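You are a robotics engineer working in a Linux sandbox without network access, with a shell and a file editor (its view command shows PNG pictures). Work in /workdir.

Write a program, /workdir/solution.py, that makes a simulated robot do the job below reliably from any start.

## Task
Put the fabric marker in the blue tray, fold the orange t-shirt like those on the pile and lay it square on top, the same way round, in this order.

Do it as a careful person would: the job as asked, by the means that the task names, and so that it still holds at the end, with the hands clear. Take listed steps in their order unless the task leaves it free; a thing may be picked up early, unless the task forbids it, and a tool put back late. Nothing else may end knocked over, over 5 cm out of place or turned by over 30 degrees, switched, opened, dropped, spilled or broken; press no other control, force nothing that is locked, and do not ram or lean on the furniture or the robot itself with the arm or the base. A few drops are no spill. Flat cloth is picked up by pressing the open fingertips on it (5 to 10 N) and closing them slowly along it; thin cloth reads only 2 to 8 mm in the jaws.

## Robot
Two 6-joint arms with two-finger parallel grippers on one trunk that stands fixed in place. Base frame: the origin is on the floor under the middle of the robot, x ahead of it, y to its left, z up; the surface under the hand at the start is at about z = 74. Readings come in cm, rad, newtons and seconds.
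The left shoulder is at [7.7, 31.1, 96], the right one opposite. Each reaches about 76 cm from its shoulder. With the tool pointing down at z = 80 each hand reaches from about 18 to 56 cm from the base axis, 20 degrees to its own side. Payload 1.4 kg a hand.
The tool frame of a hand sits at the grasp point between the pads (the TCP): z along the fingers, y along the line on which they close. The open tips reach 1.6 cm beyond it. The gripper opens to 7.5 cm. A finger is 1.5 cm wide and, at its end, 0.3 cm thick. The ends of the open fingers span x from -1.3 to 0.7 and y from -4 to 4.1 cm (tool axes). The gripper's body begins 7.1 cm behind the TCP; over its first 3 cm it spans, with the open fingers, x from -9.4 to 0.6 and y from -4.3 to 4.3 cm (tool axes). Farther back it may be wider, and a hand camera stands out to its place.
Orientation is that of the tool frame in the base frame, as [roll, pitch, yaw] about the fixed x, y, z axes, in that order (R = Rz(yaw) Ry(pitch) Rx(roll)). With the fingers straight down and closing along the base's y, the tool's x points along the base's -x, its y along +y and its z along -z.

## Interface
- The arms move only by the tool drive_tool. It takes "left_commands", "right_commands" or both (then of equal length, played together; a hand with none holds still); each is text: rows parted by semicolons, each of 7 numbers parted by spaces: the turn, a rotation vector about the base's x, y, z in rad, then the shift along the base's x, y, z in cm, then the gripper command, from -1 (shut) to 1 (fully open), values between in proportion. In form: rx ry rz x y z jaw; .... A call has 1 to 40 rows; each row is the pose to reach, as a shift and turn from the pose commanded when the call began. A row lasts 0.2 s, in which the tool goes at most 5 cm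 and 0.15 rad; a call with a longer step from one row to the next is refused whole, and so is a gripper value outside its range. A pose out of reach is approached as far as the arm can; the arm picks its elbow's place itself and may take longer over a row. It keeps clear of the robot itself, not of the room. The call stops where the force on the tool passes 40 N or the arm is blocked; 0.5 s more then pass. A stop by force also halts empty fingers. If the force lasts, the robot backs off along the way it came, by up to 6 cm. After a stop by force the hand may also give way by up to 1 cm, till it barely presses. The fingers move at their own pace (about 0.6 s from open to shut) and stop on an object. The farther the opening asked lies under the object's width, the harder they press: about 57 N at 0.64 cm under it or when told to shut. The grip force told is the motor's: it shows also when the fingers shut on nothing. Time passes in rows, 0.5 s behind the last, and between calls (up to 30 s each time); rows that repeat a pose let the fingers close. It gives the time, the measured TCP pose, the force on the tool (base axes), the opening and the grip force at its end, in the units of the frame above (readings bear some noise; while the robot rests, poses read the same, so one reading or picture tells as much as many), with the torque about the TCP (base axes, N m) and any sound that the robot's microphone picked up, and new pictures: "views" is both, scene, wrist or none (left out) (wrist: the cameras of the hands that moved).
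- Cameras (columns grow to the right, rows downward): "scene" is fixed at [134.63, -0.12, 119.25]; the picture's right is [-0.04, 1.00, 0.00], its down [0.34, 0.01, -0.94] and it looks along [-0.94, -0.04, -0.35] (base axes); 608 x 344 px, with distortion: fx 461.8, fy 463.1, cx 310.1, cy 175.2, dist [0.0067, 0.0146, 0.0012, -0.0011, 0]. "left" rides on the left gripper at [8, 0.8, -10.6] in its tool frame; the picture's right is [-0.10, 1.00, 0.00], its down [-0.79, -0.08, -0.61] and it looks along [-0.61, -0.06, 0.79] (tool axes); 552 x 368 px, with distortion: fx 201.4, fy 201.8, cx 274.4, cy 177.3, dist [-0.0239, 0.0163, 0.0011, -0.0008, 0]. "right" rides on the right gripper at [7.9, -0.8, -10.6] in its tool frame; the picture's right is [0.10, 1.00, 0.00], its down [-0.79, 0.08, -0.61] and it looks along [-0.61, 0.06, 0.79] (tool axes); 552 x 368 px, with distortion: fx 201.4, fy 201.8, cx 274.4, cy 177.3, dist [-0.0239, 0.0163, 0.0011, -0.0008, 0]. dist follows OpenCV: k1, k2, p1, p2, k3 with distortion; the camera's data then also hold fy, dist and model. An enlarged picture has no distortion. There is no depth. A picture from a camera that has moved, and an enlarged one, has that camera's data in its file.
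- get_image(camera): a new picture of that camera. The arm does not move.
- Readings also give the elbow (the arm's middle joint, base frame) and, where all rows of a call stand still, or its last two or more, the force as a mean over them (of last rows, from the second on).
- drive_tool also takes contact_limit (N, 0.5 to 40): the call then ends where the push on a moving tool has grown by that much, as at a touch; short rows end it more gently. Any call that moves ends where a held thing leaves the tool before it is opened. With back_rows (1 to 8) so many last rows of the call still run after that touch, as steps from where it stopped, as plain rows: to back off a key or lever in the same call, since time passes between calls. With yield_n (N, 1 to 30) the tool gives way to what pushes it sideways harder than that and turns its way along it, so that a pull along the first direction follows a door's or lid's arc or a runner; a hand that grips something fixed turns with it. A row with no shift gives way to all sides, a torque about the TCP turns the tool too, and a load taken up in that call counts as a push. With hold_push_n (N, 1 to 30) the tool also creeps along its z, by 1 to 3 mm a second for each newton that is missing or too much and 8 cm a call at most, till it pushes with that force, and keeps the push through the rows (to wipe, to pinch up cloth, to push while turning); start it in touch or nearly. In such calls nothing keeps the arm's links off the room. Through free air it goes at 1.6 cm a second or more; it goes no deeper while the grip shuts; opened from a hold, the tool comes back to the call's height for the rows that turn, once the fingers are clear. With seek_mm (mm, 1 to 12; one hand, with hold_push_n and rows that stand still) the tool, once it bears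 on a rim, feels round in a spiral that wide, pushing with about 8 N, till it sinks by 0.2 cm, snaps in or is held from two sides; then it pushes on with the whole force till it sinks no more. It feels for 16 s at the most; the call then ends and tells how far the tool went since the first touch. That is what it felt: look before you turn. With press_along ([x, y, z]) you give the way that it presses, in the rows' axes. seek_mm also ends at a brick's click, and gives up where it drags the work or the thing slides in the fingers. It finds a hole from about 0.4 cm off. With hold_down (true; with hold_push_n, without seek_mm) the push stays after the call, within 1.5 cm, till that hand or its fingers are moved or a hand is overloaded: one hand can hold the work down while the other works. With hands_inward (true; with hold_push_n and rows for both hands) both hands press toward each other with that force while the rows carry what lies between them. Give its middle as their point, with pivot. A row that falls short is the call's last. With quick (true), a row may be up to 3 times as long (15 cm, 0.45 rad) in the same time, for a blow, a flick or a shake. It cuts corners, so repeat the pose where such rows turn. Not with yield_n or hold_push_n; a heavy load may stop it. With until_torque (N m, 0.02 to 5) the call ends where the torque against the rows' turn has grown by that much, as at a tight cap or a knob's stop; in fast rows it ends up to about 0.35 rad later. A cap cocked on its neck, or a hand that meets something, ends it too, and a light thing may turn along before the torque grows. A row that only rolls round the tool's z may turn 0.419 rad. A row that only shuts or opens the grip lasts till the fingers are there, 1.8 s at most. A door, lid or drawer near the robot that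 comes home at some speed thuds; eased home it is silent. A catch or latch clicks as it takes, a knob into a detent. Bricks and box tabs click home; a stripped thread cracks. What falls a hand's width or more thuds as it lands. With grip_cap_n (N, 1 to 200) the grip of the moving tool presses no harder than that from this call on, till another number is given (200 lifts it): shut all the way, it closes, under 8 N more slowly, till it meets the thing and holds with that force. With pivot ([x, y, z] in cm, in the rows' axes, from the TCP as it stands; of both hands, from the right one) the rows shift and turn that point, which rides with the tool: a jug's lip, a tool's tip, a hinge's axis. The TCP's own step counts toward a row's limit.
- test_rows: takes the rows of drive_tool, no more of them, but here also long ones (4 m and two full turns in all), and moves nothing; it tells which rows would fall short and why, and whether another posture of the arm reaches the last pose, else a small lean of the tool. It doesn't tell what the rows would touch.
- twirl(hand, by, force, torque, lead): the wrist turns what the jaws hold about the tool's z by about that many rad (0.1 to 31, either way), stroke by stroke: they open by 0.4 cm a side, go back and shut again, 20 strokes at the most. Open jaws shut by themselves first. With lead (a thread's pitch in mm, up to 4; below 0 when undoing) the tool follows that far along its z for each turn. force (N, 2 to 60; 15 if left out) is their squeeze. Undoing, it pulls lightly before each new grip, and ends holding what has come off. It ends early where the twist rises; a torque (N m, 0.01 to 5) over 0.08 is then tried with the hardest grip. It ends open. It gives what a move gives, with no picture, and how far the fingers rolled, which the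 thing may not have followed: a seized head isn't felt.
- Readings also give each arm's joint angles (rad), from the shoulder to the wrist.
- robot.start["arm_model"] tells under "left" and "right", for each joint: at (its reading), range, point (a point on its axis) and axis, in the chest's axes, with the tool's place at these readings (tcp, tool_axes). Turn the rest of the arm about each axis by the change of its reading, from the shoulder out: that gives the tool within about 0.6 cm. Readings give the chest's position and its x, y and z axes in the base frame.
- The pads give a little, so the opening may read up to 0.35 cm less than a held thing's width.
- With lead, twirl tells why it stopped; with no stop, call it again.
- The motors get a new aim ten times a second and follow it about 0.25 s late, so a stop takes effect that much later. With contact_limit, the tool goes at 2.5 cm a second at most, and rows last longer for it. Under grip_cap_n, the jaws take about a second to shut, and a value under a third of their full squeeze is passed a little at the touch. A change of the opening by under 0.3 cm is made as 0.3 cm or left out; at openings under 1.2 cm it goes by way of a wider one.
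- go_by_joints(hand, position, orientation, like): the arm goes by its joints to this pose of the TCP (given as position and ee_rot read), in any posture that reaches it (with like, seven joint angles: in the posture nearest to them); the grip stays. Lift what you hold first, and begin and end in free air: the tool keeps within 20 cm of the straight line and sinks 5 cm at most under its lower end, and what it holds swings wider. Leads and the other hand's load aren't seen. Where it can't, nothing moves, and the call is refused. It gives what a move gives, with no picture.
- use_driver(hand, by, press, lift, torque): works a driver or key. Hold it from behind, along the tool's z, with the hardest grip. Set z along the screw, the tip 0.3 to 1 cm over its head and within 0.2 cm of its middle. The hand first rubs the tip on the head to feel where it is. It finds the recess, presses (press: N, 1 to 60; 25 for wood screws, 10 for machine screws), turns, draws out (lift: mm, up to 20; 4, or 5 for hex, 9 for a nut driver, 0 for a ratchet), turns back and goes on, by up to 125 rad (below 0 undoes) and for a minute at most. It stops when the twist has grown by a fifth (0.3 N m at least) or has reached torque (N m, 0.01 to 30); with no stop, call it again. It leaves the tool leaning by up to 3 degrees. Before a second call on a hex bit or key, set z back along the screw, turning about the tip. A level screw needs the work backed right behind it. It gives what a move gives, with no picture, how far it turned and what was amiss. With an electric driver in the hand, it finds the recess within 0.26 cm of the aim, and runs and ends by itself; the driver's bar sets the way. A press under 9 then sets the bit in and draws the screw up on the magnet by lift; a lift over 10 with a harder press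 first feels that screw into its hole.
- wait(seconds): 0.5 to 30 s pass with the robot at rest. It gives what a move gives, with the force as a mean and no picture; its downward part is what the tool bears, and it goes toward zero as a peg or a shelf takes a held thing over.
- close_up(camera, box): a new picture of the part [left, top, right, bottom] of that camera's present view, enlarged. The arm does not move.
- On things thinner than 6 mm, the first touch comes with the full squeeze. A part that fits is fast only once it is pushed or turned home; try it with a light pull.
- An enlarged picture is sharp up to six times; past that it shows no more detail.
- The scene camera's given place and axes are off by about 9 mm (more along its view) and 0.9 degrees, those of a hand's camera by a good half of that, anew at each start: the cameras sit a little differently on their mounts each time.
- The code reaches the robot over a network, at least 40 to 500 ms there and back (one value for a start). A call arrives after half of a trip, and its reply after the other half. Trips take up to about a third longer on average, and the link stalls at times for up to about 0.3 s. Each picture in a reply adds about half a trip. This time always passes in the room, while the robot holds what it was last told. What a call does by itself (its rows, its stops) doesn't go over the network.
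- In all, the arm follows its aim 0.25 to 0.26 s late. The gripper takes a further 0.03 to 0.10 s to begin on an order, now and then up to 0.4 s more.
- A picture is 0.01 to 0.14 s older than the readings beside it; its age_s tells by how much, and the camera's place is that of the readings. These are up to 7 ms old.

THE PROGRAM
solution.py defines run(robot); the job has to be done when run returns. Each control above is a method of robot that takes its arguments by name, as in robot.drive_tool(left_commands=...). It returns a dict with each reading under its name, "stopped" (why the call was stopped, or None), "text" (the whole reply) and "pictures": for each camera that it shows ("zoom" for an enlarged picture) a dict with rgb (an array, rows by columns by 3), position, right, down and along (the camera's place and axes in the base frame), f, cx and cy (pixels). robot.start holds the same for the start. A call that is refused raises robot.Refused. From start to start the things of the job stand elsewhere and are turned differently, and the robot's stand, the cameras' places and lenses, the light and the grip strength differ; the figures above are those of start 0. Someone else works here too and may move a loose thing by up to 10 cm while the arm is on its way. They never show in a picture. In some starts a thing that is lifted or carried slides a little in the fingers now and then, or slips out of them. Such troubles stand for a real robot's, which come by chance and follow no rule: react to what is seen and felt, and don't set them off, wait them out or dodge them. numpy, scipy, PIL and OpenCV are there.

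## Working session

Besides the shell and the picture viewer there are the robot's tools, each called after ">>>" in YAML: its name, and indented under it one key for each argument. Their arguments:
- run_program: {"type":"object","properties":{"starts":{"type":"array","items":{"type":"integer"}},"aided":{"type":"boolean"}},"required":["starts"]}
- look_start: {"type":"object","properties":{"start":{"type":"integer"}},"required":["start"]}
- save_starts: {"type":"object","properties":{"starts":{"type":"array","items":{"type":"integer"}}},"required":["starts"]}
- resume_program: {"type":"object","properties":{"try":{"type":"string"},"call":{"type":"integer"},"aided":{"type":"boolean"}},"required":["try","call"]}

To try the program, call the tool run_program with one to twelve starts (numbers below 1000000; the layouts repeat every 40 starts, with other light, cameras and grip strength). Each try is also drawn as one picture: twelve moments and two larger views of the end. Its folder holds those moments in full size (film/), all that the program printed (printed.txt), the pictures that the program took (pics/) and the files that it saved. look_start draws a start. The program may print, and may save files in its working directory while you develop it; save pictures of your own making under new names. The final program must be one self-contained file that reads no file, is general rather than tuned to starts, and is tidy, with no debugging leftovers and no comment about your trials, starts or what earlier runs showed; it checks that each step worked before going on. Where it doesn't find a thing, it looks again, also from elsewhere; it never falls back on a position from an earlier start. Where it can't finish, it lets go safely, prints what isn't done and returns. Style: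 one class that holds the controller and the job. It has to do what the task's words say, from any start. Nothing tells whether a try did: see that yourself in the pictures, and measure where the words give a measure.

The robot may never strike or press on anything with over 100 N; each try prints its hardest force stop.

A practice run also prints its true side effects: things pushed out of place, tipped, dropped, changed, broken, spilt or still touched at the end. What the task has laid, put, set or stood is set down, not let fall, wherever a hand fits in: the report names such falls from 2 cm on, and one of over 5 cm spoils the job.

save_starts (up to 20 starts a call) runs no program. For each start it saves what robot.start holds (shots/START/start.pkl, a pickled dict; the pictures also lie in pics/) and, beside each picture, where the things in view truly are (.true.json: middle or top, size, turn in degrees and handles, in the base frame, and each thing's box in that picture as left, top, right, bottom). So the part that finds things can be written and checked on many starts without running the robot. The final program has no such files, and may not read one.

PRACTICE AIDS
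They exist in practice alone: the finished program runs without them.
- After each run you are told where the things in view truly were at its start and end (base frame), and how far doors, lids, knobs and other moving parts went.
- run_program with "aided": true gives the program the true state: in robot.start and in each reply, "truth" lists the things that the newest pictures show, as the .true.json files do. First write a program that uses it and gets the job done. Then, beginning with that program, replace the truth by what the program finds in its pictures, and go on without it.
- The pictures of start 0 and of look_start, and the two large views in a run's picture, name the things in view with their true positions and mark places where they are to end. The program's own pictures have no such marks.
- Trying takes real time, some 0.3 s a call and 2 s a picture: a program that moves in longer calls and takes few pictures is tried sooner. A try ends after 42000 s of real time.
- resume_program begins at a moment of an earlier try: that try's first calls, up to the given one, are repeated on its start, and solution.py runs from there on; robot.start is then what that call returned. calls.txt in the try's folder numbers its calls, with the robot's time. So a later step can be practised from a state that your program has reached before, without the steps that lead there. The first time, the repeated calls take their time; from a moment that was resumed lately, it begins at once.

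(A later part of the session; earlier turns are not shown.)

```bash
cd /workdir/dev; export OMP_NUM_THREADS=1 OPENBLAS_NUM_THREADS=1; cat ../runs/062_start280/calls.txt | cut -c1-110 | sed -n 1,130p; ls ../runs/062_start280
```

```text
1 4.4 s drive_tool
2 4.7 s get_image
3 5.1 s get_image
4 9.9 s drive_tool
5 10.3 s get_image
6 10.7 s get_image
7 15.5 s drive_tool
8 15.7 s get_image
9 16.2 s get_image
10 21.4 s drive_tool
11 21.7 s get_image
12 22.1 s get_image
13 26.1 s drive_tool
14 26.4 s get_image
15 26.9 s get_image
16 27.3 s close_up
17 27.8 s close_up
18 41.6 s drive_tool
19 41.9 s get_image
20 43.5 s drive_tool
21 46.1 s drive_tool
22 47.8 s drive_tool
23 49.6 s drive_tool
24 54.5 s drive_tool
25 57.1 s drive_tool
26 59.4 s drive_tool
27 61.4 s drive_tool
28 61.7 s get_image
29 66.3 s drive_tool
30 66.6 s close_up
31 67.1 s close_up
32 74.5 s drive_tool
33 74.8 s get_image
34 76.7 s drive_tool
35 79.3 s drive_tool
36 81.2 s drive_tool
37 83.4 s drive_tool
38 83.7 s get_image
39 90.9 s drive_tool
40 91.1 s close_up
41 91.6 s close_up
42 97.2 s drive_tool
43 97.4 s get_image
44 98.1 s get_image
45 103.3 s drive_tool
46 103.6 s get_image
47 104.4 s get_image
48 109.4 s drive_tool
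49 109.7 s get_image
50 110.4 s get_image
51 116.0 s drive_tool
52 116.3 s get_image
53 117.0 s get_image
54 121.2 s drive_tool
55 121.5 s get_image
56 122.3 s get_image
57 123.0 s close_up
58 123.5 s close_up
59 129.2 s drive_tool
60 129.4 s get_image
61 131.1 s drive_tool
62 133.8 s drive_tool
63 135.2 s drive_tool
64 136.8 s drive_tool
65 138.3 s drive_tool
66 141.0 s drive_tool
67 143.0 s drive_tool
68 145.1 s drive_tool
69 145.3 s get_image
70 149.9 s drive_tool
71 150.2 s close_up
72 150.7 s close_up
73 158.0 s drive_tool
74 158.3 s get_image
75 160.1 s drive_tool
76 162.7 s drive_tool
77 164.3 s drive_tool
78 165.9 s drive_tool
79 174.3 s drive_tool
80 174.6 s close_up
81 177.6 s drive_tool
82 179.8 s drive_tool
83 181.8 s drive_tool
84 182.2 s get_image
85 187.4 s drive_tool
86 187.7 s close_up
87 188.1 s close_up
88 194.4 s drive_tool
89 194.7 s get_image
90 195.4 s get_image
91 196.0 s test_rows
92 196.3 s test_rows
93 196.6 s test_rows
94 199.7 s drive_tool
95 200.7 s drive_tool
96 210.4 s drive_tool
97 212.3 s drive_tool
98 214.2 s drive_tool
99 220.6 s drive_tool
100 226.2 s drive_tool
101 228.7 s drive_tool
102 234.2 s drive_tool
103 236.3 s drive_tool
104 238.3 s drive_tool
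105 243.0 s drive_tool
106 243.3 s get_image
107 251.1 s drive_tool
108 251.4 s get_image
109 252.2 s get_image
110 252.9 s close_up
111 257.6 s drive_tool
112 259.5 s drive_tool
113 269.2 s drive_tool
114 271.1 s drive_tool
115 274.6 s drive_tool
116 279.8 s drive_tool
117 284.4 s drive_tool
118 287.1 s drive_tool
119 289.2 s drive_tool
120 295.6 s drive_tool
121 298.6 s drive_tool
122 298.9 s get_image
123 305.3 s drive_tool
124 305.6 s get_image
125 310.2 s drive_tool
126 310.5 s close_up
calls.txt
film
film.png
pics
printed.txt
solution.py
```

```bash
cd /workdir/dev; export OMP_NUM_THREADS=1 OPENBLAS_NUM_THREADS=1; time python3 lat.py 062; cp ../pics/a.png ../pics/lat062.png; time python3 judge.py 062; cp ../pics/a.png ../pics/judge062.png
```

```text
                   y   ang    c0    c1    nR    nL    mR    mL    fR    fL    u0    u1    sw    sR    sL
062_start277   -36.0  10.0  -1.7   5.9  -9.3   8.1 -10.0   8.5 -10.7   8.7 -10.9  12.0  17.2  -8.2  10.1
062_start278   -35.6   1.0  -2.4   6.2  -8.9   8.7  -9.5   9.0  -9.9   9.4 -12.0  10.7  17.2  -9.2   9.4
062_start279   -34.6  -4.0  -2.1   5.0  -9.2   8.4  -9.3   8.7  -9.4   9.0 -11.2  11.9  17.8  -8.0   9.8
062_start280   -32.4   1.0  -2.2   5.3  -8.9   8.2  -9.3   8.7  -9.7   8.9 -10.8  12.1  17.3  -8.1  10.1
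062_start281   -35.8  -1.0  -1.1   5.3  -8.3   8.9  -9.2   9.5  -9.9   9.3 -11.5  11.7  16.5  -8.1   8.6
062_start282   -37.2   6.0  -1.9   6.7  -8.5   9.1  -8.7   9.3  -8.5   9.4 -11.5  11.2  18.0  -8.3  10.3
062_start283   -32.2  -2.0  -2.4   4.5  -9.3   8.2  -9.6   8.3  -9.8   8.6 -10.2  12.9  17.4  -7.9   9.1
062_start284   -36.6   0.0  -2.1   5.2  -9.8   8.5 -10.5   8.8 -11.0   8.8 -11.5  11.5  18.1  -8.3  10.1
062_start285   -32.0  -5.0  -1.9   4.7  -9.2   8.8  -8.6  10.0  -8.7  10.3 -12.2  11.1  18.0  -8.6  10.9
062_start286   -35.1   5.0  -1.0   5.1  -8.2   8.9  -9.0   9.2  -9.3   9.6 -12.6  10.8  16.7  -7.8   8.9
062_start287   -36.8  -2.0  -2.0   4.7  -8.9   8.7  -9.1   8.7  -9.4   8.7 -12.3  10.4  17.3  -8.9  10.0
062_start288   -33.3   3.0  -1.1   5.7  -8.5   9.2  -9.6   9.0 -10.2   9.2 -11.8  11.1  17.5  -8.2   9.7
median         -35.4   0.5  -1.9   5.2  -8.9   8.7  -9.3   8.9  -9.7   9.1 -11.5  11.4  17.3  -8.2   9.9
062_start277 pile u -11.6 11.4 v -9.2 9.2 | with shirt u -11.1 11.8 v -10.4 8.7 | top +3.8 like 0.75 off +0.8 -0.8
062_start278 pile u -11.2 11.1 v -9.4 9.4 | with shirt u -11.2 11.7 v -9.9 9.4 | top +4.0 like 0.94 off +1.5 +1.0
062_start279 pile u -12.1 11.6 v -9.3 9.1 | with shirt u -11.0 12.0 v -9.3 8.7 | top +3.5 like 0.91 off +1.2 +0.5
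062_start280 pile u -11.4 11.4 v -9.1 9.2 | with shirt u -10.8 12.2 v -9.9 8.5 | top +3.0 like 0.87 off +1.8 +0.0
062_start281 pile u -11.8 11.5 v -9.2 9.3 | with shirt u -10.8 12.2 v -10.0 9.3 | top +3.5 like 0.68 off +1.5 -0.2
062_start282 pile u -11.4 11.2 v -9.2 9.1 | with shirt u -11.0 11.8 v -8.9 9.2 | top +4.2 like 0.90 off +1.0 +1.2
062_start283 pile u -11.8 11.2 v -9.7 9.3 | with shirt u -11.2 12.2 v -9.4 8.8 | top +3.8 like 0.79 off +1.2 +0.0
062_start284 pile u -11.0 10.8 v -9.0 9.2 | with shirt u -10.8 12.5 v -10.5 9.2 | top +3.8 like 0.86 off +1.2 +0.8
062_start285 pile u -12.0 11.7 v -9.2 9.1 | with shirt u -12.1 10.9 v -9.0 10.2 | top +3.8 like 0.84 off +0.5 +2.0
062_start286 pile u -11.4 11.2 v -9.3 9.3 | with shirt u -11.7 11.5 v -9.4 9.3 | top +2.8 like 0.92 off +0.8 +0.5
062_start287 pile u -11.2 11.4 v -9.1 9.3 | with shirt u -10.8 12.1 v -8.8 9.3 | top +4.0 like 0.69 off +1.0 +0.2
062_start288 pile u -11.4 11.3 v -9.4 9.2 | with shirt u -10.8 12.0 v -10.2 8.9 | top +3.2 like 0.88 off +1.8 +0.0
real	1m17.607s
user	2m25.349s
sys	0m0.904s

real	1m22.916s
user	2m18.438s
sys	0m19.474s
```

View /workdir/pics/judge062.png

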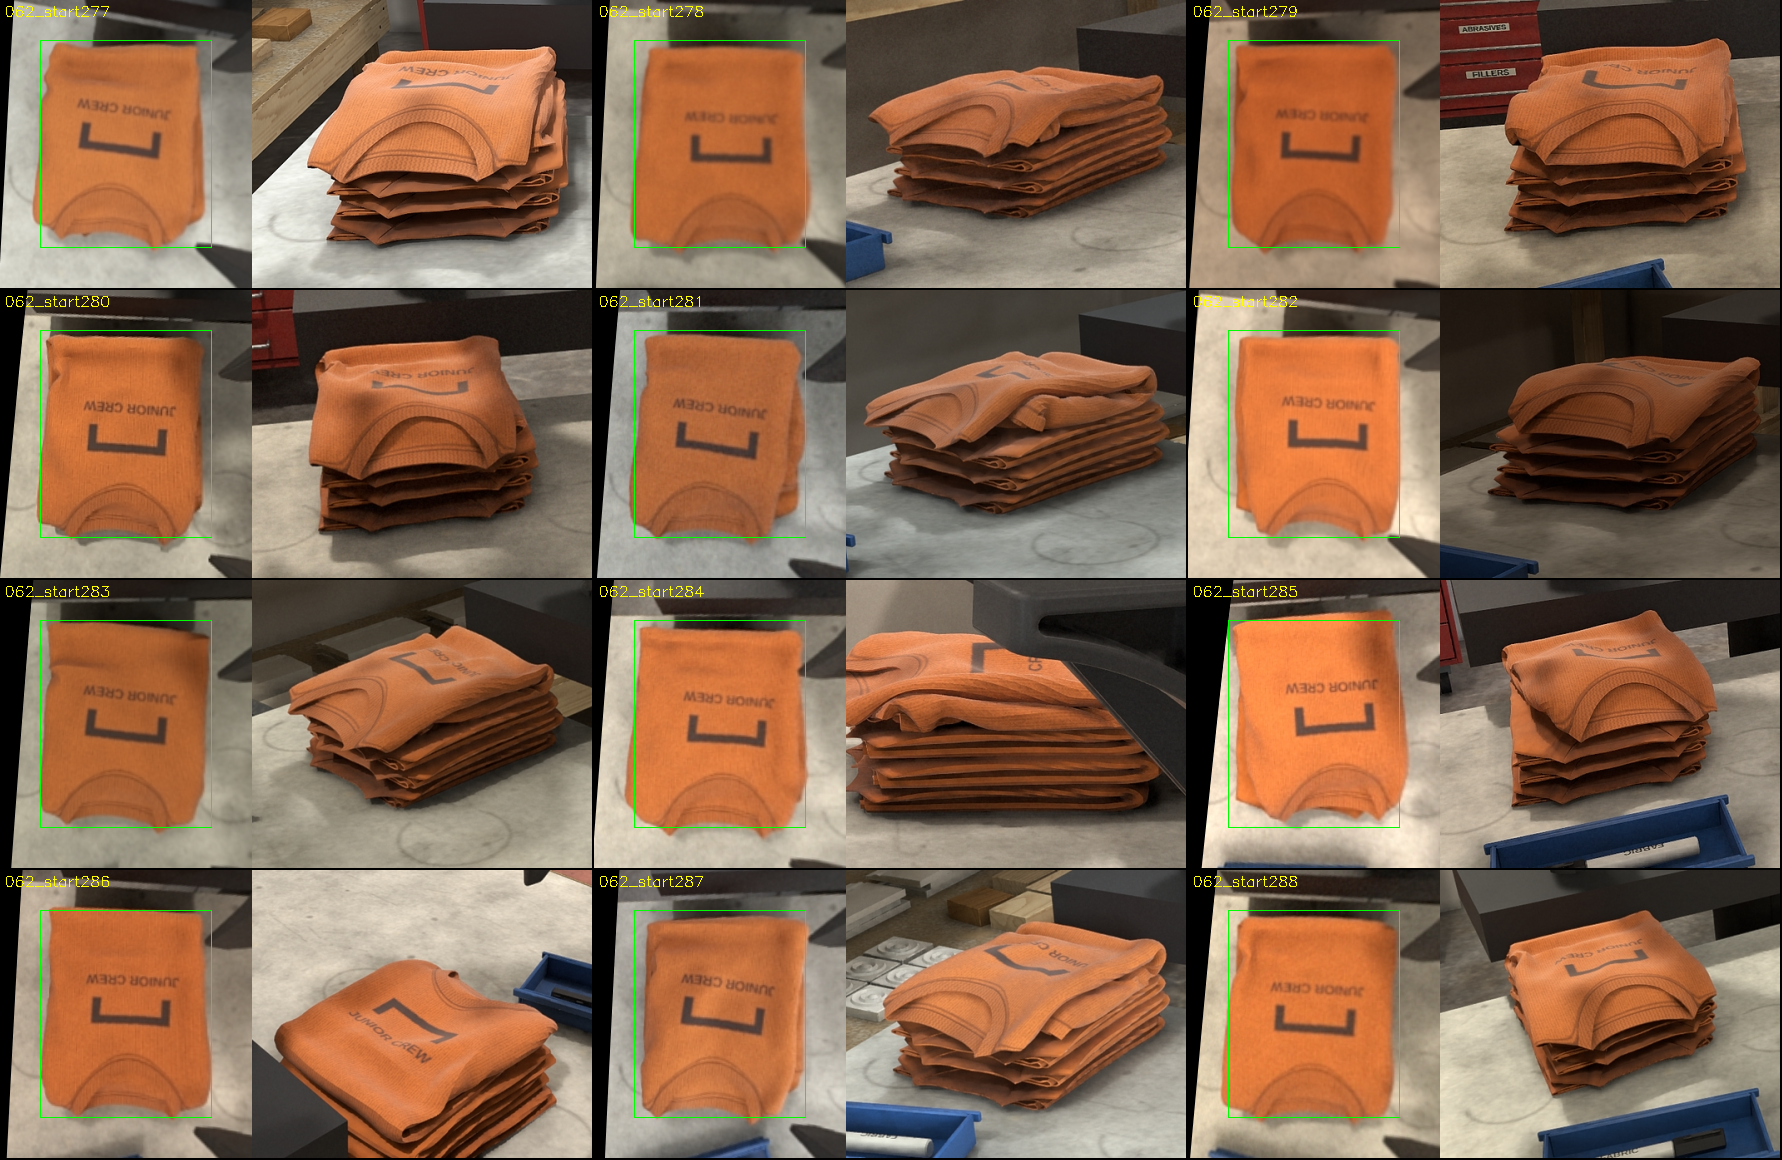

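View /workdir/runs/062_start280/film.png

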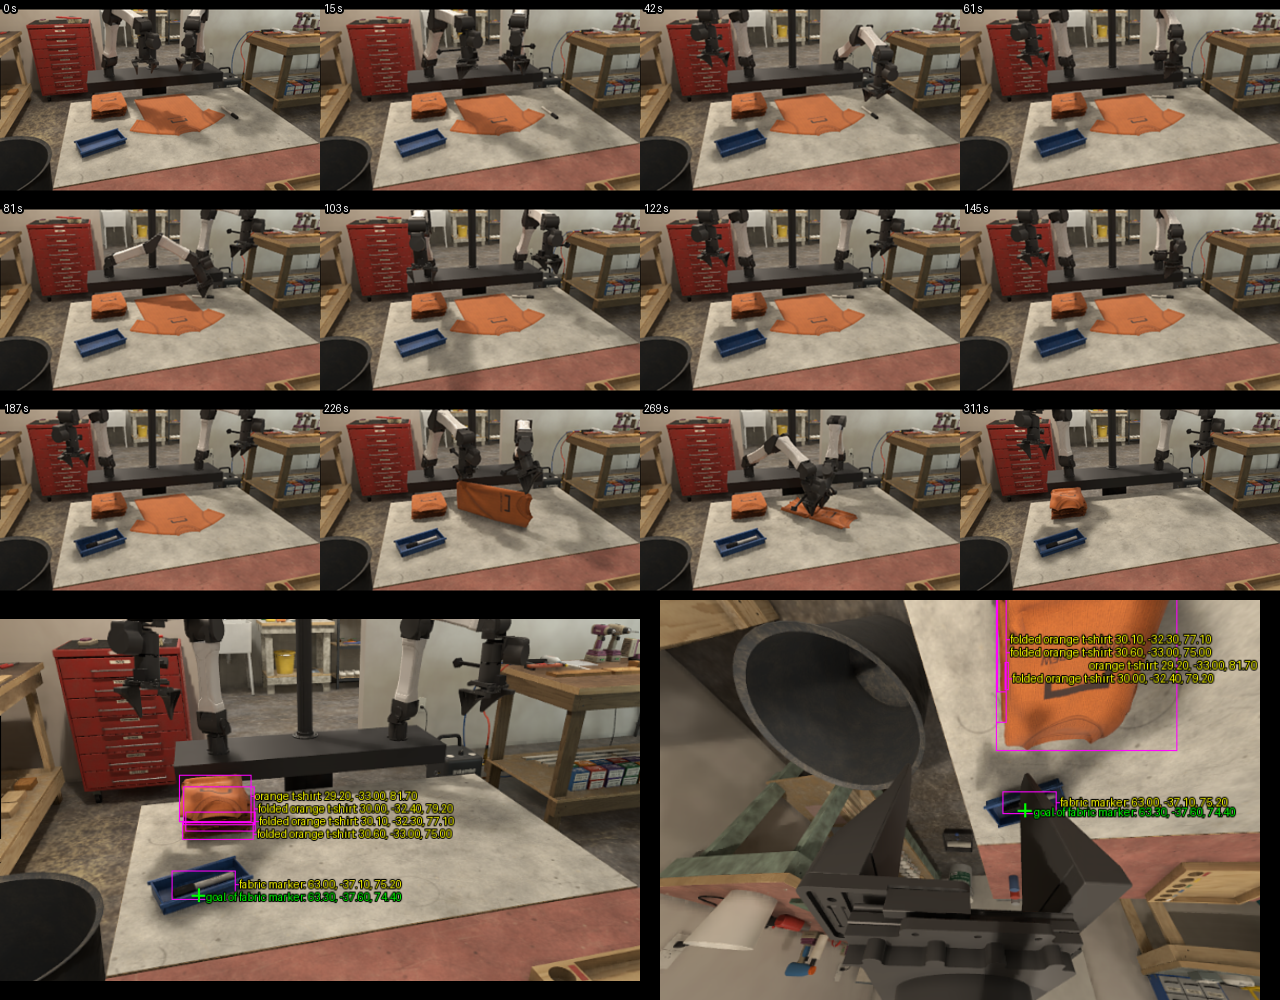

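```bash
cd /workdir/dev; export OMP_NUM_THREADS=1 OPENBLAS_NUM_THREADS=1; ls ../runs/062_start280/pics | tr '\n' ' ' | sed 's/[0-9]*_[a-z]*.json//g'; echo; ls ../runs/062_start280/film; cat ../runs/062_start280/printed.txt; cat strips.py; sed -n 1,400p ../src/b_see.py
```

```text
 000_left.png  000_right.png  000_scene.png  002_left.png  003_right.png  006_left.png  008_right.png  011_left.png  012_right.png  015_left.png  016_right.png  018_left.png  020_right.png  021_zoom.png  022_zoom.png  025_left.png  037_left.png  039_zoom.png  041_zoom.png  044_right.png  050_right.png  053_zoom.png  054_zoom.png  057_left.png  058_right.png  061_left.png  062_right.png  065_left.png  066_right.png  069_left.png  070_right.png  072_left.png  073_right.png  075_zoom.png  076_zoom.png  079_left.png  090_left.png  092_zoom.png  093_zoom.png  096_right.png  103_zoom.png  107_right.png  110_zoom.png  111_zoom.png  113_left.png  114_right.png  134_right.png  137_left.png  138_right.png  139_zoom.png  153_right.png  156_right.png  158_zoom.png 
00_0s.png
01_15s.png
02_42s.png
03_61s.png
04_81s.png
05_103s.png
06_122s.png
07_145s.png
08_187s.png
09_226s.png
10_269s.png
11_311s.png
Done: the marker is in the tray and the t-shirt lies folded on the pile.
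from judge import *
def one(d):
    j,V=replay(d); i=max(i for i in range(3,len(V)-1) if [v['camera'] for v in V[i-3:i+2]]==['right','left','right','scene','right']); F=V[i-2:i+1]
    s=j.find_strip(F); t=S.unit(s['angle']); n=S.unit(s['angle']+np.pi/2); sc=8
    A,B=np.meshgrid(np.arange(-3,47,1/sc),np.arange(-13,13,1/sc),indexing='ij'); tint=j.blend(F[:2],s['hem']+A[...,None]*t+B[...,None]*n+S.UP*.4)[0]
    im=np.ascontiguousarray(np.clip(tint*170,0,255).astype(np.uint8))
    for y in(-8.7,8.7): cv2.line(im,(int((13+y)*sc),0),(int((13+y)*sc),400),(0,255,0),1)
    cv2.putText(im,os.path.basename(d)[9:],(4,16),0,.5,(255,0,255),1)
    z=F[2]['rgb']; z=cv2.resize(z,(int(z.shape[1]*200/z.shape[0]),200),interpolation=cv2.INTER_AREA)
    e=np.array([[s['v'][abs(s['u']-u)<.5].min(),s['v'][abs(s['u']-u)<.5].max()] for u in (1.5,5,10,15,21,28,35,40)])
    return os.path.basename(d)+' w%.1f R'%s['width']+str(e[:,0].round(1))+' L'+str(e[:,1].round(1)),im
if __name__=='__main__':
    from multiprocessing import Pool
    cv2.setNumThreads(1)
    R=Pool(2).map(one,sorted(sum([glob.glob('/workdir/runs/'+a+'*') for a in sys.argv[1:]],[]),key=lambda s:int(s.split('start')[1])),1)
    print('\n'.join(r[0] for r in R)); show([r[1] for r in R],6)
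    # ---------------------------------------------------------------- pictures

    @staticmethod
    def new_view(picture, camera):
        u, _, vt = np.linalg.svd(np.array([picture["right"], picture["down"], picture["along"]], float).T)
        lens = np.array([[picture["f"], 0, picture["cx"]], [0, picture.get("fy", picture["f"]), picture["cy"]],
                         [0, 0, 1]], float)
        return {"camera": camera, "rgb": np.ascontiguousarray(picture["rgb"]), "lens": lens,
                "dist": np.array(picture.get("dist", [0] * 5), float),
                "place": np.array(picture["position"], float), "axes": u @ vt}

    @staticmethod
    def project(view, points):
        """Pixels of points; far outside the picture for those behind or beside the camera."""
        local = (points - view["place"]) @ view["axes"]
        depth = np.maximum(local[..., 2], 1e-3)
        x, y = np.clip(local[..., 0] / depth, -3, 3), np.clip(local[..., 1] / depth, -3, 3)
        k1, k2, p1, p2, k3 = view["dist"]
        r = x * x + y * y
        gain = 1 + r * (k1 + r * (k2 + r * k3))
        gain = np.where(r < 3.5, gain, 1)
        u = x * gain + 2 * p1 * x * y + p2 * (r + 2 * x * x)
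        v = y * gain + 2 * p2 * x * y + p1 * (r + 2 * y * y)
        (fx, _, cx), (_, fy, cy) = view["lens"][:2]
        return np.stack([np.where(local[..., 2] > 0, fx * u + cx, -99), fy * v + cy], -1)

    @staticmethod
    def rays(view, pixels):
        flat = cv2.undistortPoints(np.array(pixels, float).reshape(-1, 1, 2), view["lens"], view["dist"])
        return np.c_[flat.reshape(-1, 2), np.ones(len(flat))]

    @staticmethod
    def grid(box, height, scale):
        """Points of a level rectangle; rows run along x and columns along y."""
        x, y = np.meshgrid(np.arange(box[0], box[1], 1 / scale), np.arange(box[2], box[3], 1 / scale), indexing="ij")
        return np.stack([x, y, np.full_like(x, height)], -1)

    def sample(self, view, points):
        """The view's colours at a grid of points, and which of them it shows."""
        pixels = self.project(view, points).astype(np.float32)
        free = np.ones(view["rgb"].shape[:2], np.uint8)
        if view["camera"] in self.finger_mask:
            free[self.finger_mask[view["camera"]]] = 0
        free[[0, 1, -2, -1]] = free[:, [0, 1, -2, -1]] = 0
        return (cv2.remap(view["rgb"], pixels, None, cv2.INTER_LINEAR).astype(np.float32),
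                cv2.remap(free, pixels, None, cv2.INTER_NEAREST) > 0)

    def find_table_colour(self, views):
        """The colour that the bare table has in a camera; it is the palest thing in its views."""
        samples = (self.sample(view, self.grid(BENCH, TABLE, 1.0)) for view in views)
        colours = np.concatenate([colours[shown] for colours, shown in samples]) + 1
        palest = colours[colours.min(axis=1) >= np.percentile(colours.min(axis=1), 80)]
        self.table_colour[views[0]["camera"]] = np.median(colours[is_bare(colours / np.median(palest, axis=0))], axis=0)

    def find_specks(self, view):
        """Note the marks of the bare table top, described as seen from straight above."""
        scale = 7.0
        colours, shown = self.sample(view, self.grid(BENCH, TABLE, scale))
        level = np.log(cv2.cvtColor(colours, cv2.COLOR_RGB2GRAY) + 8)
        detail = np.clip(128 + 250 * (level - cv2.blur(cv2.blur(level, (29, 29)), (29, 29))), 0, 255).astype(np.uint8)
        bare = shown & is_bare(cv2.blur(colours, (5, 5)) / self.table_colour[view["camera"]])
        points = self.sift.detect(detail, cv2.erode(bare.astype(np.uint8), np.ones((7, 7))))
        points = list({(round(p.pt[0]), round(p.pt[1]), round(p.size)): p for p in points if p.size > 2.6}.values())
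        for point in points:
            point.angle = 0
        view["specks"] = None
        if len(points) >= 12:
            points, marks = self.sift.compute(detail, points)
            xy = np.array([p.pt[::-1] for p in points]) / scale + [BENCH[0], BENCH[2]]
            view["specks"] = {"xy": xy, "marks": marks / (np.linalg.norm(marks, axis=1, keepdims=True) + 1e-6),
                              "rays": self.rays(view, self.project(view, np.c_[xy, np.full(len(xy), TABLE)]))}

    @staticmethod
    def common_specks(a, b, within):
        """Indices of the specks that two views share."""
        a, b = a["specks"], b["specks"]
        if a is None or b is None:
            return [], []
        unlike = 2 - 2 * a["marks"] @ b["marks"].T
        for axis in (0, 1):
            unlike[abs(a["xy"][:, None, axis] - b["xy"][:, axis]) > within] = 4
        best, each = unlike.argmin(axis=1), np.arange(len(unlike))
        first, second = np.partition(unlike, 1, axis=1)[:, :2].T
        sure = (unlike.argmin(axis=0)[best] == each) & (first < 0.7 * second) & (first < 0.35)
        i, j = each[sure], best[sure]
        if len(i) < 10:
            return [], []
        fits = cv2.findHomography(a["xy"][i], b["xy"][j], cv2.RANSAC, 0.3)[1]
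        if fits is None or fits.sum() < 10:
            return [], []
        return i[fits[:, 0] > 0], j[fits[:, 0] > 0]

    @staticmethod
    def on_table(place, directions):
        return place + directions * ((TABLE - place[..., 2]) / directions[..., 2])[..., None]

    @staticmethod
    def fit(misses, count, rounds):
        """Robust least squares on pixel misses, for unknowns with a prior spread of one.
        Gives the unknowns, what the pixels alone know of them, and the misses' sizes."""
        x = np.zeros(count)
        for _ in range(rounds):
            miss = misses(x)
            size = np.linalg.norm(miss, axis=1)
            weight = 0.7 / np.sqrt(1 + (size / max(1.5 * np.median(size), 0.5)) ** 2)[:, None]
            slope = np.stack([((misses(x + step) - miss) * weight).ravel() for step in np.eye(count) * 1e-3], 1) / 1e-3
            known = slope.T @ slope
            x = x - np.linalg.solve(known + np.eye(count), slope.T @ (miss * weight).ravel() + x)
        return x, known, np.linalg.norm(misses(x), axis=1)

    # ---------------------------------------------------------------- calibration

    def hand_view(self, hand):
        view = self.new_view(self.robot.get_image(camera=hand)["pictures"][hand], hand)
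        tcp, axes = self.reading(hand)
        view.update(tcp=tcp, tool=axes, terms=self.error_terms(hand, self.read_joints(hand)),
                    mount=(axes.T @ (view["place"] - tcp), axes.T @ view["axes"]))
        return view

    def camera_pose(self, view, error):
        """Where a hand's camera is when the TCP is off its reading by this shift and turn."""
        axes = turn(error[3:]) @ view["tool"]
        return (view["tcp"] + error[:3] + axes @ (view["mount"][0] + self.mount_shift[view["camera"]]),
                axes @ view["mount"][1])

    def scene_view(self, box=BENCH, heights=(TABLE, TABLE + 8)):
        """An enlarged scene picture of a part of the bench."""
        whole = self.new_view(self.robot.start["pictures"]["scene"], "scene")
        if self.scene_pose:
            whole["place"], whole["axes"] = self.scene_pose
        corners = self.project(whole, np.array([[x, y, z] for x in box[:2] for y in box[2:] for z in heights], float))
        size = whole["rgb"].shape[1::-1]
        low, high = np.clip(corners.min(axis=0), 0, np.subtract(size, 20)), np.clip(corners.max(axis=0), 20, size)
        reply = self.robot.close_up(camera="scene", box=[int(v) for v in (*low, *high)])
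        view = self.new_view(reply["pictures"]["zoom"], "scene")
        view.update(place=whole["place"], axes=whole["axes"], arms=[*map(self.arm_points, HANDS)])
        return view

    def arm_points(self, hand):
        """Points along an arm as it stands now."""
        tcp, axes = self.reading(hand)
        chain = [SHOULDER[hand] - UP * 10, SHOULDER[hand], self.last[hand + "_elbow"], tcp - axes @ WRIST_TO_TCP, tcp]
        return np.linspace(chain[:-1], chain[1:], 5).reshape(-1, 3)

    @staticmethod
    def behind_robot(view, points):
        """Which of a grid of points the trunk or an arm may hide in a scene view."""
        rays = points - view["place"]
        near, far = np.sort((BEAM - view["place"])[:, None, None] / (rays + 1e-9), axis=0)
        hidden = np.maximum(near.max(axis=2), 0) < np.minimum(far.min(axis=2), 1)
        lengths = np.linalg.norm(rays, axis=2)
        for part in np.concatenate(view["arms"]) - view["place"]:
            along = rays @ part / lengths
            hidden |= (along < lengths) & (part @ part - along ** 2 < 7 ** 2)
        return hidden

    def find_fingers(self, hand, views):
        """Mask the open fingers in a hand's camera, and place the camera by their tips."""
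        view = views[0]
        light = np.max([cv2.GaussianBlur(v["rgb"].max(axis=2).astype(np.float32), (0, 0), 0.7)
                        / np.percentile(v["rgb"].max(axis=2), 75) for v in views], axis=0)
        dark = cv2.morphologyEx((light < 0.62).astype(np.uint8), cv2.MORPH_OPEN, np.ones((2, 2)))
        tips = np.array([[0.3, -3.95, TCP_TO_TIP], [0.3, 3.95, TCP_TO_TIP]])
        expected = self.project(view, view["tcp"] + tips @ view["tool"].T)
        middle, level = expected.mean(axis=0).astype(int)
        dark[:level - 50] = 0
        dark[level + 125:, middle - 110:middle + 110] = 1
        parts = cv2.connectedComponents(dark)[1]
        gripper = np.logical_or.accumulate(parts == parts[-1, middle], axis=0)
        self.finger_mask[hand] = cv2.dilate(gripper.astype(np.uint8), np.ones((9, 9))) > 0
        tops, seen = (~gripper).sum(axis=0), []
        for u in expected[:, 0].astype(int):
            columns = np.arange(u - 40, u + 41)
            seen.append([columns[tops[columns] <= tops[columns].min() + 2].mean(), tops[columns].min()])
        offsets = seen - expected
        if abs(offsets).max() < 38 and (abs(offsets[0] - offsets[1]) < (36, 12)).all():
            rays = self.rays(view, seen)

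            def misses(x):
                local = (tips - view["mount"][0] - 1.2 * x) @ view["mount"][1]
                return (local[:, :2] / local[:, 2:] - rays[:, :2]) * view["lens"][0, 0]
            self.mount_shift[hand] = 1.2 * self.fit(misses, 3, 3)[0]

    def adjust(self, views, misses, rounds):
        """Place views, the hands' first, as the arms' errors and the scene camera's allow,
        so that their misses in pixels are least. Gives the misses' sizes."""
        common = 6 + 2 * len(ERROR_MEAN)

        def placed(x):
            for k, view in enumerate(views):
                if view["camera"] in HANDS:
                    arm_error = ERROR_MEAN + x[6:common].reshape(2, -1)[HANDS.index(view["camera"])]
                    error = view["terms"] @ arm_error + x[common:].reshape(-1, 6)[k] * POSE_NOISE
                    place, axes = self.camera_pose(view, error)
                    yield {**view, "place": place, "axes": axes, "error": error}
                else:
                    yield {**view, "place": view["place"] + 0.8 * x[:3], "axes": turn(0.01 * x[3:6]) @ view["axes"]}

        count = common + 6 * sum(view["camera"] in HANDS for view in views)
        x, _, sizes = self.fit(lambda x: misses(list(placed(x))), count, rounds)
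        for view, new in zip(views, list(placed(x))):
            view.update(new)
        return sizes

    def accept(self, view, doubt):
        """Take a placed view as a measure of its arm's errors, or of the scene camera's place."""
        hand = view["camera"]
        if hand in HANDS:
            self.note_sighting(view, view["error"], np.diag((doubt * POSE_NOISE) ** 2))
            self.goal[hand] = (*self.true_pose(hand), self.goal[hand][2])
        else:
            self.scene_pose = view["place"], view["axes"]

    def make_map(self, views):
        """Adjust all cameras and both arms' errors until the views agree on the table's specks."""
        for view in views:
            self.find_specks(view)
        links = []
        for a in range(len(views)):
            for b in range(a):
                shared = list(zip(*self.common_specks(views[a], views[b], 9.0)))
                links += [(a, b, views[a]["specks"]["rays"][i], views[b]["specks"]["rays"][j])
                          for i, j in shared[::len(shared) // 40 + 1]]
        if len(links) < 100:
            return False
        first, second, first_rays, second_rays = (np.array(column) for column in zip(*links))
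        source, target = np.r_[first, second], np.r_[second, first]
        source_rays, target_rays = np.r_[first_rays, second_rays], np.r_[second_rays, first_rays]
        focal = np.array([min(view["lens"][0, 0], 700) for view in views])
        reach = [np.linalg.norm(self.on_table(views[k]["place"], views[k]["axes"] @ ray) - views[k]["place"]) ** 2
                 / (views[k]["place"][2] - TABLE) / focal[k] for k, ray in zip(source, source_rays)]
        sharper = np.array(reach) <= np.roll(reach, len(links))
        source, target, source_rays, target_rays = (a[sharper] for a in (source, target, source_rays, target_rays))

        def misses(placed):
            places, axes = (np.array([view[key] for view in placed]) for key in ("place", "axes"))
            points = self.on_table(places[source], np.einsum("nij,nj->ni", axes[source], source_rays))
            local = np.einsum("nij,ni->nj", axes[target], points - places[target])
            return (local[:, :2] / local[:, 2:] - target_rays[:, :2]) * focal[target, None]

        sizes = self.adjust(views, misses, 7)
        if np.median(sizes) > 1.2:
            return False
        for k, view in enumerate(views):
            if ((source == k) | (target == k))[sizes < 1.5].sum() >= 25:
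                self.find_specks(view)
                self.map_views.append(view)
                self.accept(view, 0.0)
        return True

    def edge_distances(self, view):
        """How far each pixel lies outside orange cloth; less than zero inside it."""
        cloth = ndimage.binary_fill_holes(is_orange((view["rgb"] + 1.0) / self.table_colour[view["camera"]]))
        cloth = ndimage.binary_opening(cloth, np.ones((3, 3)))
        free = np.pad(~self.finger_mask.get(view["camera"], cloth & False), 1)
        free = ndimage.binary_erosion(free, iterations=3)[1:-1, 1:-1]
        inner, outer = cloth & ~ndimage.binary_erosion(cloth), ~cloth & ndimage.binary_dilation(cloth)
        return np.where(cloth, 0.5 - ndimage.distance_transform_edt(~(outer & free)),
                        ndimage.distance_transform_edt(~(inner & free)) - 0.5)

    def align_by_shirt(self, views):
        """Calibrate a camera that is too glaring to show specks by the flat shirt's outline."""
        points = self.shirt["points"]
        cells = np.round((points[:, :2] - points[:, :2].min(axis=0)) * CELLS).astype(int) + 1
        mask = np.zeros(cells.max(axis=0) + 2, bool)
        mask[tuple(cells.T)] = True
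        outline = points[~ndimage.binary_erosion(mask)[tuple(cells.T)]][::5]
        distances = [self.edge_distances(view) for view in views]
        for rounds in (8, 6):
            shown = [outline[self.sample(view, outline[None])[1][0]] for view in views]

            def misses(placed):
                return 0.5 * np.concatenate([
                    ndimage.map_coordinates(distance, self.project(view, seen).T[::-1], order=1, mode="nearest")
                    for view, seen, distance in zip(placed, shown, distances)])[:, None]
            sizes = self.adjust(views, misses, rounds)
        if np.median(sizes) > 1.0:
            raise Failed(f"the {views[0]['camera']} camera shows too little of the table")
        for view in views:
            self.accept(view, 1.0)

    def note_sighting(self, view, error, doubt):
        """Refit an arm's errors with one more measurement of them."""
        hand = view["camera"]
        weight = np.linalg.inv(doubt + np.diag(POSE_NOISE ** 2))
        self.sightings[hand].append((view["terms"].T @ weight @ view["terms"], view["terms"].T @ weight @ error))
        known, pull = (sum(column) for column in zip(*self.sightings[hand]))
        self.arm_error[hand] = np.linalg.solve(known + np.eye(len(pull)), pull + ERROR_MEAN)

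    def sight(self, view):
        """Place a hand's view on the map. Gives the arm's error there and the doubt in it, or None."""
        expected = view["terms"] @ self.arm_error[view["camera"]]
        view["place"], view["axes"] = self.camera_pose(view, expected)
        self.find_specks(view)
        points, rays = [], []
        for other in self.map_views:
            i, j = self.common_specks(view, other, 6.0)
            if len(i):
                points += list(self.on_table(other["place"], other["specks"]["rays"][j] @ other["axes"].T))
                rays += list(view["specks"]["rays"][i])
        if len(points) < 20:
            return None
        points, rays, spread = np.array(points), np.array(rays), np.array([0.5] * 3 + [0.02] * 3)

        def misses(x):
            place, axes = self.camera_pose(view, expected + x * spread)
            local = (points - place) @ axes
            return (local[:, :2] / local[:, 2:] - rays[:, :2]) * view["lens"][0, 0] * 0.5
        x, known, sizes = self.fit(misses, 6, 4)
        if np.median(sizes) > 1.0:
            return None
        view["place"], view["axes"] = self.camera_pose(view, expected + x * spread)
        view["surprise"] = np.linalg.norm((x * spread)[:3])
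        return expected + x * spread, np.linalg.inv(known + 0.01 * np.eye(6)) * np.outer(spread, spread)

    def look(self, hand):
        """A picture from a hand, placed on the map; it also refines the arm's errors. An arm that
        is seen far off may still be swaying, and is given time."""
        view = self.hand_view(hand)
        sighting = self.sight(view)
        if sighting and view["surprise"] > 0.9:
            self.last = self.robot.wait(seconds=1.0)
            view = self.hand_view(hand)
            sighting = self.sight(view)
        if sighting and view["surprise"] < 2.0:
            self.note_sighting(view, *sighting)
        return view

    # Stops of the left and the right hand from which they see the whole bench: x, y, z, yaw, pitch.
    SURVEY = [((33, 38, 98, 0.0, 0.15), (31, -27, 100, 1.4, -0.15)),
              ((46, 32, 96, -1.3, 0.0), (49, -34, 96, 0.0, 0.2)),
              ((43, 14, 96, -1.1, 0.05), (42, -16, 96, 1.3, 0.05)),
              ((31, 14, 95, 0.6, -0.1), (30, -20, 95, -0.3, -0.1))]

    def rest_pose(self, hand):
        return np.array([27.0, 45.0 * SIDE[hand], 99.0]), tool(0.3 * SIDE[hand]), OPEN

    def rest(self, *hands):
        self.must_move(**{hand: [self.rest_pose(hand)] for hand in hands})

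    def tour(self, take_view, shift=(0, 0, 0)):
        """Pictures of the whole bench from both hands, which end at rest."""
        views = []
        for stops in self.SURVEY:
            self.must_move(**{hand: [(np.add(stop[:3], shift), tool(*stop[3:]), OPEN)]
                              for hand, stop in zip(HANDS, stops)})
            views += [take_view(hand) for hand in HANDS]
        self.rest(*HANDS)
        return views + [take_view(hand) for hand in HANDS]

    def scene_views(self):
        middle = (BENCH[2] + BENCH[3]) / 2
        return [self.scene_view((*BENCH[:2], *span)) for span in ((BENCH[2], middle + 8), (middle - 8, BENCH[3]))]

    def survey(self):
        """Look over the bench with all cameras, calibrate them and the arms on it, and find the shirt."""
        for shift in ((0, 0, 0), (3, 0, -2), (-2, 0, 2)):
            views = self.tour(self.hand_view, shift) + self.scene_views()
            by_camera = {camera: [view for view in views if view["camera"] == camera] for camera in (*HANDS, "scene")}
            for camera, own in by_camera.items():
                if camera in HANDS:
                    self.find_fingers(camera, own)
                self.find_table_colour(own)
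            if self.make_map(views):
                break
        else:
            raise Failed("the pictures of the table do not agree")
        self.shirt = self.search("shirt", self.find_shirt, self.map_views)
        for own in by_camera.values():
            loose = [view for view in own if not any(view is other for other in self.map_views)]
            if len(loose) > len(own) / 2:
                self.align_by_shirt(loose)
        return views
```

```bash
cd /workdir/dev; cat ../src/c_find.py
```

```text
    # ---------------------------------------------------------------- finding things

    def tints(self, view, points):
        """Colours as parts of the bare table's, and which of the points the view shows."""
        colours, shown = self.sample(view, points)
        return (colours + 1) / self.table_colour[view["camera"]], shown

    @staticmethod
    def sharpness(view, points):
        rays = view["place"] - points
        return min(view["lens"][0, 0], 700) * rays[..., 2] ** 2 / (rays ** 2).sum(axis=-1) ** 1.5

    def blend(self, views, points):
        """The views' tints at a grid of points, each weighed by how sharply it shows them."""
        total, weights = 0, 1e-12
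        for view in views:
            tints, shown = self.tints(view, points)
            weight = shown * self.sharpness(view, points) ** 3
            total, weights = total + tints * weight[..., None], weights + weight
        return (total / weights[..., None]).astype(np.float32), weights > 1e-9

    @staticmethod
    def hull(mask):
        """The convex hull of a mask's largest cluster."""
        mask = ndimage.binary_opening(mask, np.ones((2, 2)))
        labels, count = ndimage.label(ndimage.binary_dilation(mask, np.ones((9, 9))))
        filled = np.zeros(mask.shape, np.uint8)
        if count:
            cells = np.argwhere(mask & (labels == np.bincount(labels[mask]).argmax()))
            cv2.fillConvexPoly(filled, cv2.convexHull(cells[:, ::-1].astype(np.int32)), 1)
        return filled > 0

    def patches(self, views, box, heights, has_colour, share=0.6, convex=False):
        """The patches that have a colour at all these heights in that share of the views,
        each as its points, the largest first."""
        mask = True
        for height in heights:
            points = self.grid(box, height, CELLS)
            hits = count = 0
            for view in views:
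                tints, shown = self.tints(view, points)
                coloured = self.hull(shown & has_colour(tints)) if convex else has_colour(tints)
                other = tints.max(axis=2) > 0.35
                if view["camera"] == "scene":
                    other &= ~self.behind_robot(view, points)
                hits, count = hits + (shown & coloured), count + (shown & (coloured | other))
            mask = mask & (hits > share * count)
        mask = ndimage.binary_opening(ndimage.binary_fill_holes(mask), np.ones((5, 5)))
        labels, count = ndimage.label(mask)
        return sorted((points[labels == k + 1] for k in range(count)), key=len, reverse=True)

    @staticmethod
    def rectangle(points, angle):
        """Middle, length and width of a patch that lies along this angle."""
        axes = np.array([unit(angle), unit(angle + pi / 2), UP])
        local = points @ axes.T
        spans = []
        for along, across in ((0, 1), (1, 0)):
            lanes = np.round(local[:, across]).astype(int)
            lanes -= lanes.min()
            index = np.unique(lanes)
            spans.append([np.percentile(ndimage.minimum(local[:, along], lanes, index), 30),
                          np.percentile(ndimage.maximum(local[:, along], lanes, index), 70)])
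        return np.r_[np.mean(spans, axis=1), local[0, 2]] @ axes, *(np.ptp(spans, axis=1) + 1 / CELLS)

    @staticmethod
    def mirror_axis(points, angles):
        """Of these angles, the one about which a patch is most alike on both sides, and how alike."""
        xy = (points[:, :2] - points[:, :2].mean(axis=0)) * CELLS
        half = int(np.ceil(np.linalg.norm(xy, axis=1).max())) + 3
        origin = xy[0] - np.round(xy[0]) - half
        mask = np.zeros((2 * half + 1,) * 2, np.float32)
        mask[tuple(np.round(xy - origin).astype(int).T)] = 1
        likeness = []
        for angle in angles:
            across = unit(angle + pi / 2)[:2]
            mirrored = xy[::3] - 2 * np.outer(xy[::3] @ across, across)
            likeness.append(ndimage.map_coordinates(mask, (mirrored - origin).T, order=1).mean())
        return angles[np.argmax(likeness)], max(likeness)

    @staticmethod
    def long_axis(points):
        _, size, degrees = cv2.minAreaRect(points[:, :2].astype(np.float32))
        return np.radians(degrees) + (size[0] < size[1]) * pi / 2

    def find_shirt(self, views):
        """The flat shirt: the middle of its hem, its angle toward the collar, and its measures."""
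        found = self.patches(views, BENCH, [TABLE + CLOTH / 2], is_orange)
        if not found or len(found[0]) < 1150 * CELLS ** 2:
            return None
        points = found[0]
        angle = self.mirror_axis(points, np.arange(0, pi, 0.04))[0]
        angle, likeness = self.mirror_axis(points, angle + np.arange(-0.04, 0.04, 0.003))
        middle = points.mean(axis=0)
        u, v = (points - middle) @ unit(angle), (points - middle) @ unit(angle + pi / 2)
        if u[abs(v) > 0.9 * abs(v).max()].mean() < 0:
            angle, u, v = angle + pi, -u, -v
        hem = np.median([u[abs(v - lane) < 0.5].min() for lane in range(-10, 11, 2)])
        if likeness < 0.95:
            return None
        collar = np.percentile(u, 99.9)
        return {"points": points, "hem": middle + unit(angle) * hem, "angle": wrap(angle), "u": u - hem, "v": v,
                "length": collar - hem, "half_span": np.ptp(v) / 2,
                "chest": self.texture(views, middle + unit(angle) * (collar - 11), angle, (9, 6))[0]}

    def texture(self, views, middle, angle, half_size):
        """The fine pattern of a level rectangle."""
        local = self.grid((-half_size[0], half_size[0], -half_size[1], half_size[1]), 0.0, CELLS)
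        tints, shown = self.blend(views, middle + local @ turn(UP * angle).T)
        light = tints[..., 0] + tints[..., 1]
        level = np.log(np.where(shown, light, np.median(light[shown]) if shown.any() else 1))
        return cv2.GaussianBlur(level, (0, 0), 1) - cv2.GaussianBlur(level, (0, 0), 5), shown

    def height_of(self, views, middle, angle, half_size, heights):
        """The height at which the views agree best on the pattern of a level rectangle."""
        scores = []
        for height in heights:
            seen = [self.texture([view], np.r_[middle[:2], height], angle, half_size) for view in views]
            seen = [pattern * shown for pattern, shown in seen if shown.mean() > 0.4]
            seen = [pattern / (np.linalg.norm(pattern) + 1e-6) for pattern in seen]
            scores.append(((sum(seen) ** 2).sum() - len(seen)) / len(seen) / (len(seen) - 1) if len(seen) > 1 else 0)
        return heights[np.argmax(scores)], max(scores)

    def find_chest(self, views, middle, angle):
        """How well the shirt's collar and print show on a level rectangle, and where from its middle."""
        pattern = self.texture(views, middle, angle, (14, 11))[0]
        match = cv2.matchTemplate(pattern, self.shirt["chest"], cv2.TM_CCOEFF_NORMED)
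        return match.max(), np.array(np.unravel_index(match.argmax(), match.shape)) / CELLS - 5

    def find_pile(self, views, box=BENCH):
        """The pile's top: its middle, its angle toward the collar, its length and its width."""
        found = [points for points in self.patches(views, box, [TABLE + 1.5], is_orange, 0.75)
                 if 200 < len(points) / CELLS ** 2 < 750]
        if not found:
            return None
        middle, angle = found[0].mean(axis=0), self.long_axis(found[0])
        top, agreement = self.height_of(views, middle, angle, (8, 7), TABLE + np.arange(1.5, 16, 0.5))
        top = self.height_of(views, middle, angle, (8, 7), top + np.arange(-0.4, 0.5, 0.1))[0]
        found = self.patches(views, around(middle, 18), [top - 0.8], is_orange, 0.85)
        if agreement < 0.15 or not found:
            return None
        points, angle = found[0], self.long_axis(found[0])
        middle = np.r_[points.mean(axis=0)[:2], top]
        angles = angle + np.arange(4) * pi / 2
        angle = angles[np.argmax([self.find_chest(views, middle, a)[0] for a in angles])]
        angle = self.mirror_axis(points, angle + np.arange(-0.12, 0.12, 0.005))[0]
        middle, length, width = self.rectangle(points, angle)
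        if length < 0.45 * self.shirt["length"] or width < 0.7 * length:
            return None
        return {"points": points, "middle": np.r_[middle[:2], top], "angle": wrap(angle),
                "length": length, "width": width}

    def find_tray(self, views):
        box = (BENCH[0], BENCH[1] + 4, BENCH[2] - 6, BENCH[3])
        found = self.patches(views, box, [TABLE, TABLE + TRAY_RIM], is_blue, convex=True)
        if not found or len(found[0]) < 90 * CELLS ** 2:
            return None
        angle = self.long_axis(found[0])
        middle, length, width = self.rectangle(found[0], angle)
        return {"points": found[0], "middle": np.r_[middle[:2], TABLE + TRAY_FLOOR], "angle": angle,
                "length": length, "width": width}

    def marker_scores(self, view, joints, angles):
        """How well a view shows the marker lying along each angle with its cap's edge at each point,
        and whether all its parts stand out there."""
        ahead = np.c_[np.cos(angles), np.sin(angles), 0 * angles]
        beside = np.cross(ahead, view["place"] - joints)
        beside /= np.linalg.norm(beside, axis=1, keepdims=True)
        facing = np.cross(beside, ahead)

        def strip(begin, end, *offsets):
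            """The mean levels of the colours along lines on or beside the marker."""
            lines = [joints + beside * offset + facing * max(0, MARKER_RADIUS ** 2 - offset ** 2) ** 0.5
                     for offset in offsets]
            points = [line + ahead * along for line in lines for along in np.linspace(begin, end, 2 + int(end - begin))]
            tints, shown = self.tints(view, np.array(points))
            count = np.where(shown.mean(axis=0) >= 0.5, shown.sum(axis=0), np.nan)
            return (np.log(tints + 0.1) * shown[..., None]).sum(axis=0) / count[:, None]

        end = MARKER_LENGTH - MARKER_CAP - 0.5
        barrel, cap = strip(0.6, end, -0.5, 0, 0.5), strip(-3.8, -0.6, -0.5, 0.5)
        white, black = barrel.min(axis=1), cap.max(axis=1)
        flanks = white - np.array([strip(0.6, end, offset).min(axis=1) for offset in (-1.15, 1.15)])
        edge = (strip(0.2, 0.9, 0) - strip(-0.9, -0.2, 0)).min(axis=1)
        apart = np.min([abs(strip(-3.8, -0.6, offset) - cap).max(axis=1) for offset in (-1.7, 1.7)], axis=0)
        uneven = np.maximum(abs(strip(0.6, 3, -0.5, 0, 0.5) - barrel), abs(strip(-1.6, -0.6, -0.5, 0.5) - cap))
        scores = np.minimum(flanks.mean(axis=0), 0.6) + 0.3 * (white - black + edge) + 0.3 * np.minimum(apart, 0.5)
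        distinct = ((flanks.min(axis=0) > 0.04) & (flanks.mean(axis=0) > 0.22)
                    & (white - black > 0.7) & (edge > 0.5) & (apart > 0.3)
                    & (uneven.max(axis=1) < 0.25) & (np.ptp(barrel, axis=1) < 0.2) & (np.ptp(cap, axis=1) < 0.35))
        return np.nan_to_num(scores), distinct

    def fit_marker(self, view, cap):
        """The marker whose cap a view shows near this point, or None."""
        joint, angle = cap, 0.0
        for turns, shifts, sidesteps in ((np.arange(0, 2 * pi, 0.09), np.arange(0, 5, 0.6), np.arange(-2, 3) * 0.4),
                                         (np.arange(-5, 6) * 0.02, np.arange(-4, 5) * 0.15, np.arange(-4, 5) * 0.1)):
            angles, along, aside = (a.ravel() for a in np.meshgrid(angle + turns, shifts, sidesteps))
            joints = joint + np.c_[along * np.cos(angles) - aside * np.sin(angles),
                                   along * np.sin(angles) + aside * np.cos(angles), 0 * angles]
            scores, distinct = self.marker_scores(view, joints, angles)
            best = scores.argmax()
            joint, angle = joints[best], angles[best]
        middle = joint + unit(angle) * (MARKER_LENGTH / 2 - MARKER_CAP) - UP * MARKER_RADIUS
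        return {"middle": middle, "angle": angle, "score": scores[best]} if distinct[best] else None

    def find_marker(self, views, box=BENCH, floor=TABLE):
        """The marker, known by a black cap with a white barrel behind it."""
        scale = 6.0
        points = self.grid(box, floor + MARKER_RADIUS, scale)
        tints, shown = self.blend(views, points)
        tints = cv2.blur(tints, (3, 3))
        grey = shown & (tints.max(axis=2) < 1.7 * tints.min(axis=2))
        caps = []
        for limit in (0.35, 0.48, 0.62):
            labels, count = ndimage.label(ndimage.binary_opening(grey & (tints.max(axis=2) < limit), np.ones((5, 5))))
            for blob in (points[labels == k + 1] for k in range(count)):
                if 4 < len(blob) / scale ** 2 < 30 and all(np.linalg.norm(blob.mean(axis=0) - cap) > 1 for cap in caps):
                    caps.append(blob.mean(axis=0))
        found = []
        for cap in caps:
            showing = [view for view in views if self.sample(view, cap[None, None])[1].all()]
            fits = (self.fit_marker(view, cap) for view in sorted(showing, key=lambda v: -self.sharpness(v, cap))[:2])
            found.append(next(filter(None, fits), None))
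        return max(filter(None, found), key=lambda marker: marker["score"], default=None)

    def search(self, name, find, views=None):
        """Find a thing in these views or, failing that, in new ones from all over the bench."""
        found = views and find(views)
        for shift in ((0, 0, 0), (4, 0, 3)):
            found = found or find(self.tour(self.look, shift) + self.scene_views())
        if not found:
            raise Failed(f"the {name} was not found")
        return found

    def still_there(self, cloth, views):
        """Whether new views show cloth within 1 cm of wherever it was found."""
        points = cloth["points"][::len(cloth["points"]) // 3000 + 1]
        tints, shown = self.blend(views, points + np.array([unit(k * pi / 4) for k in range(8)])[:, None])
        missing = (shown & ~is_orange(tints) & (tints.max(axis=2) > 0.5)).all(axis=0)
        return missing.sum() <= 0.01 * shown.all(axis=0).sum()
```

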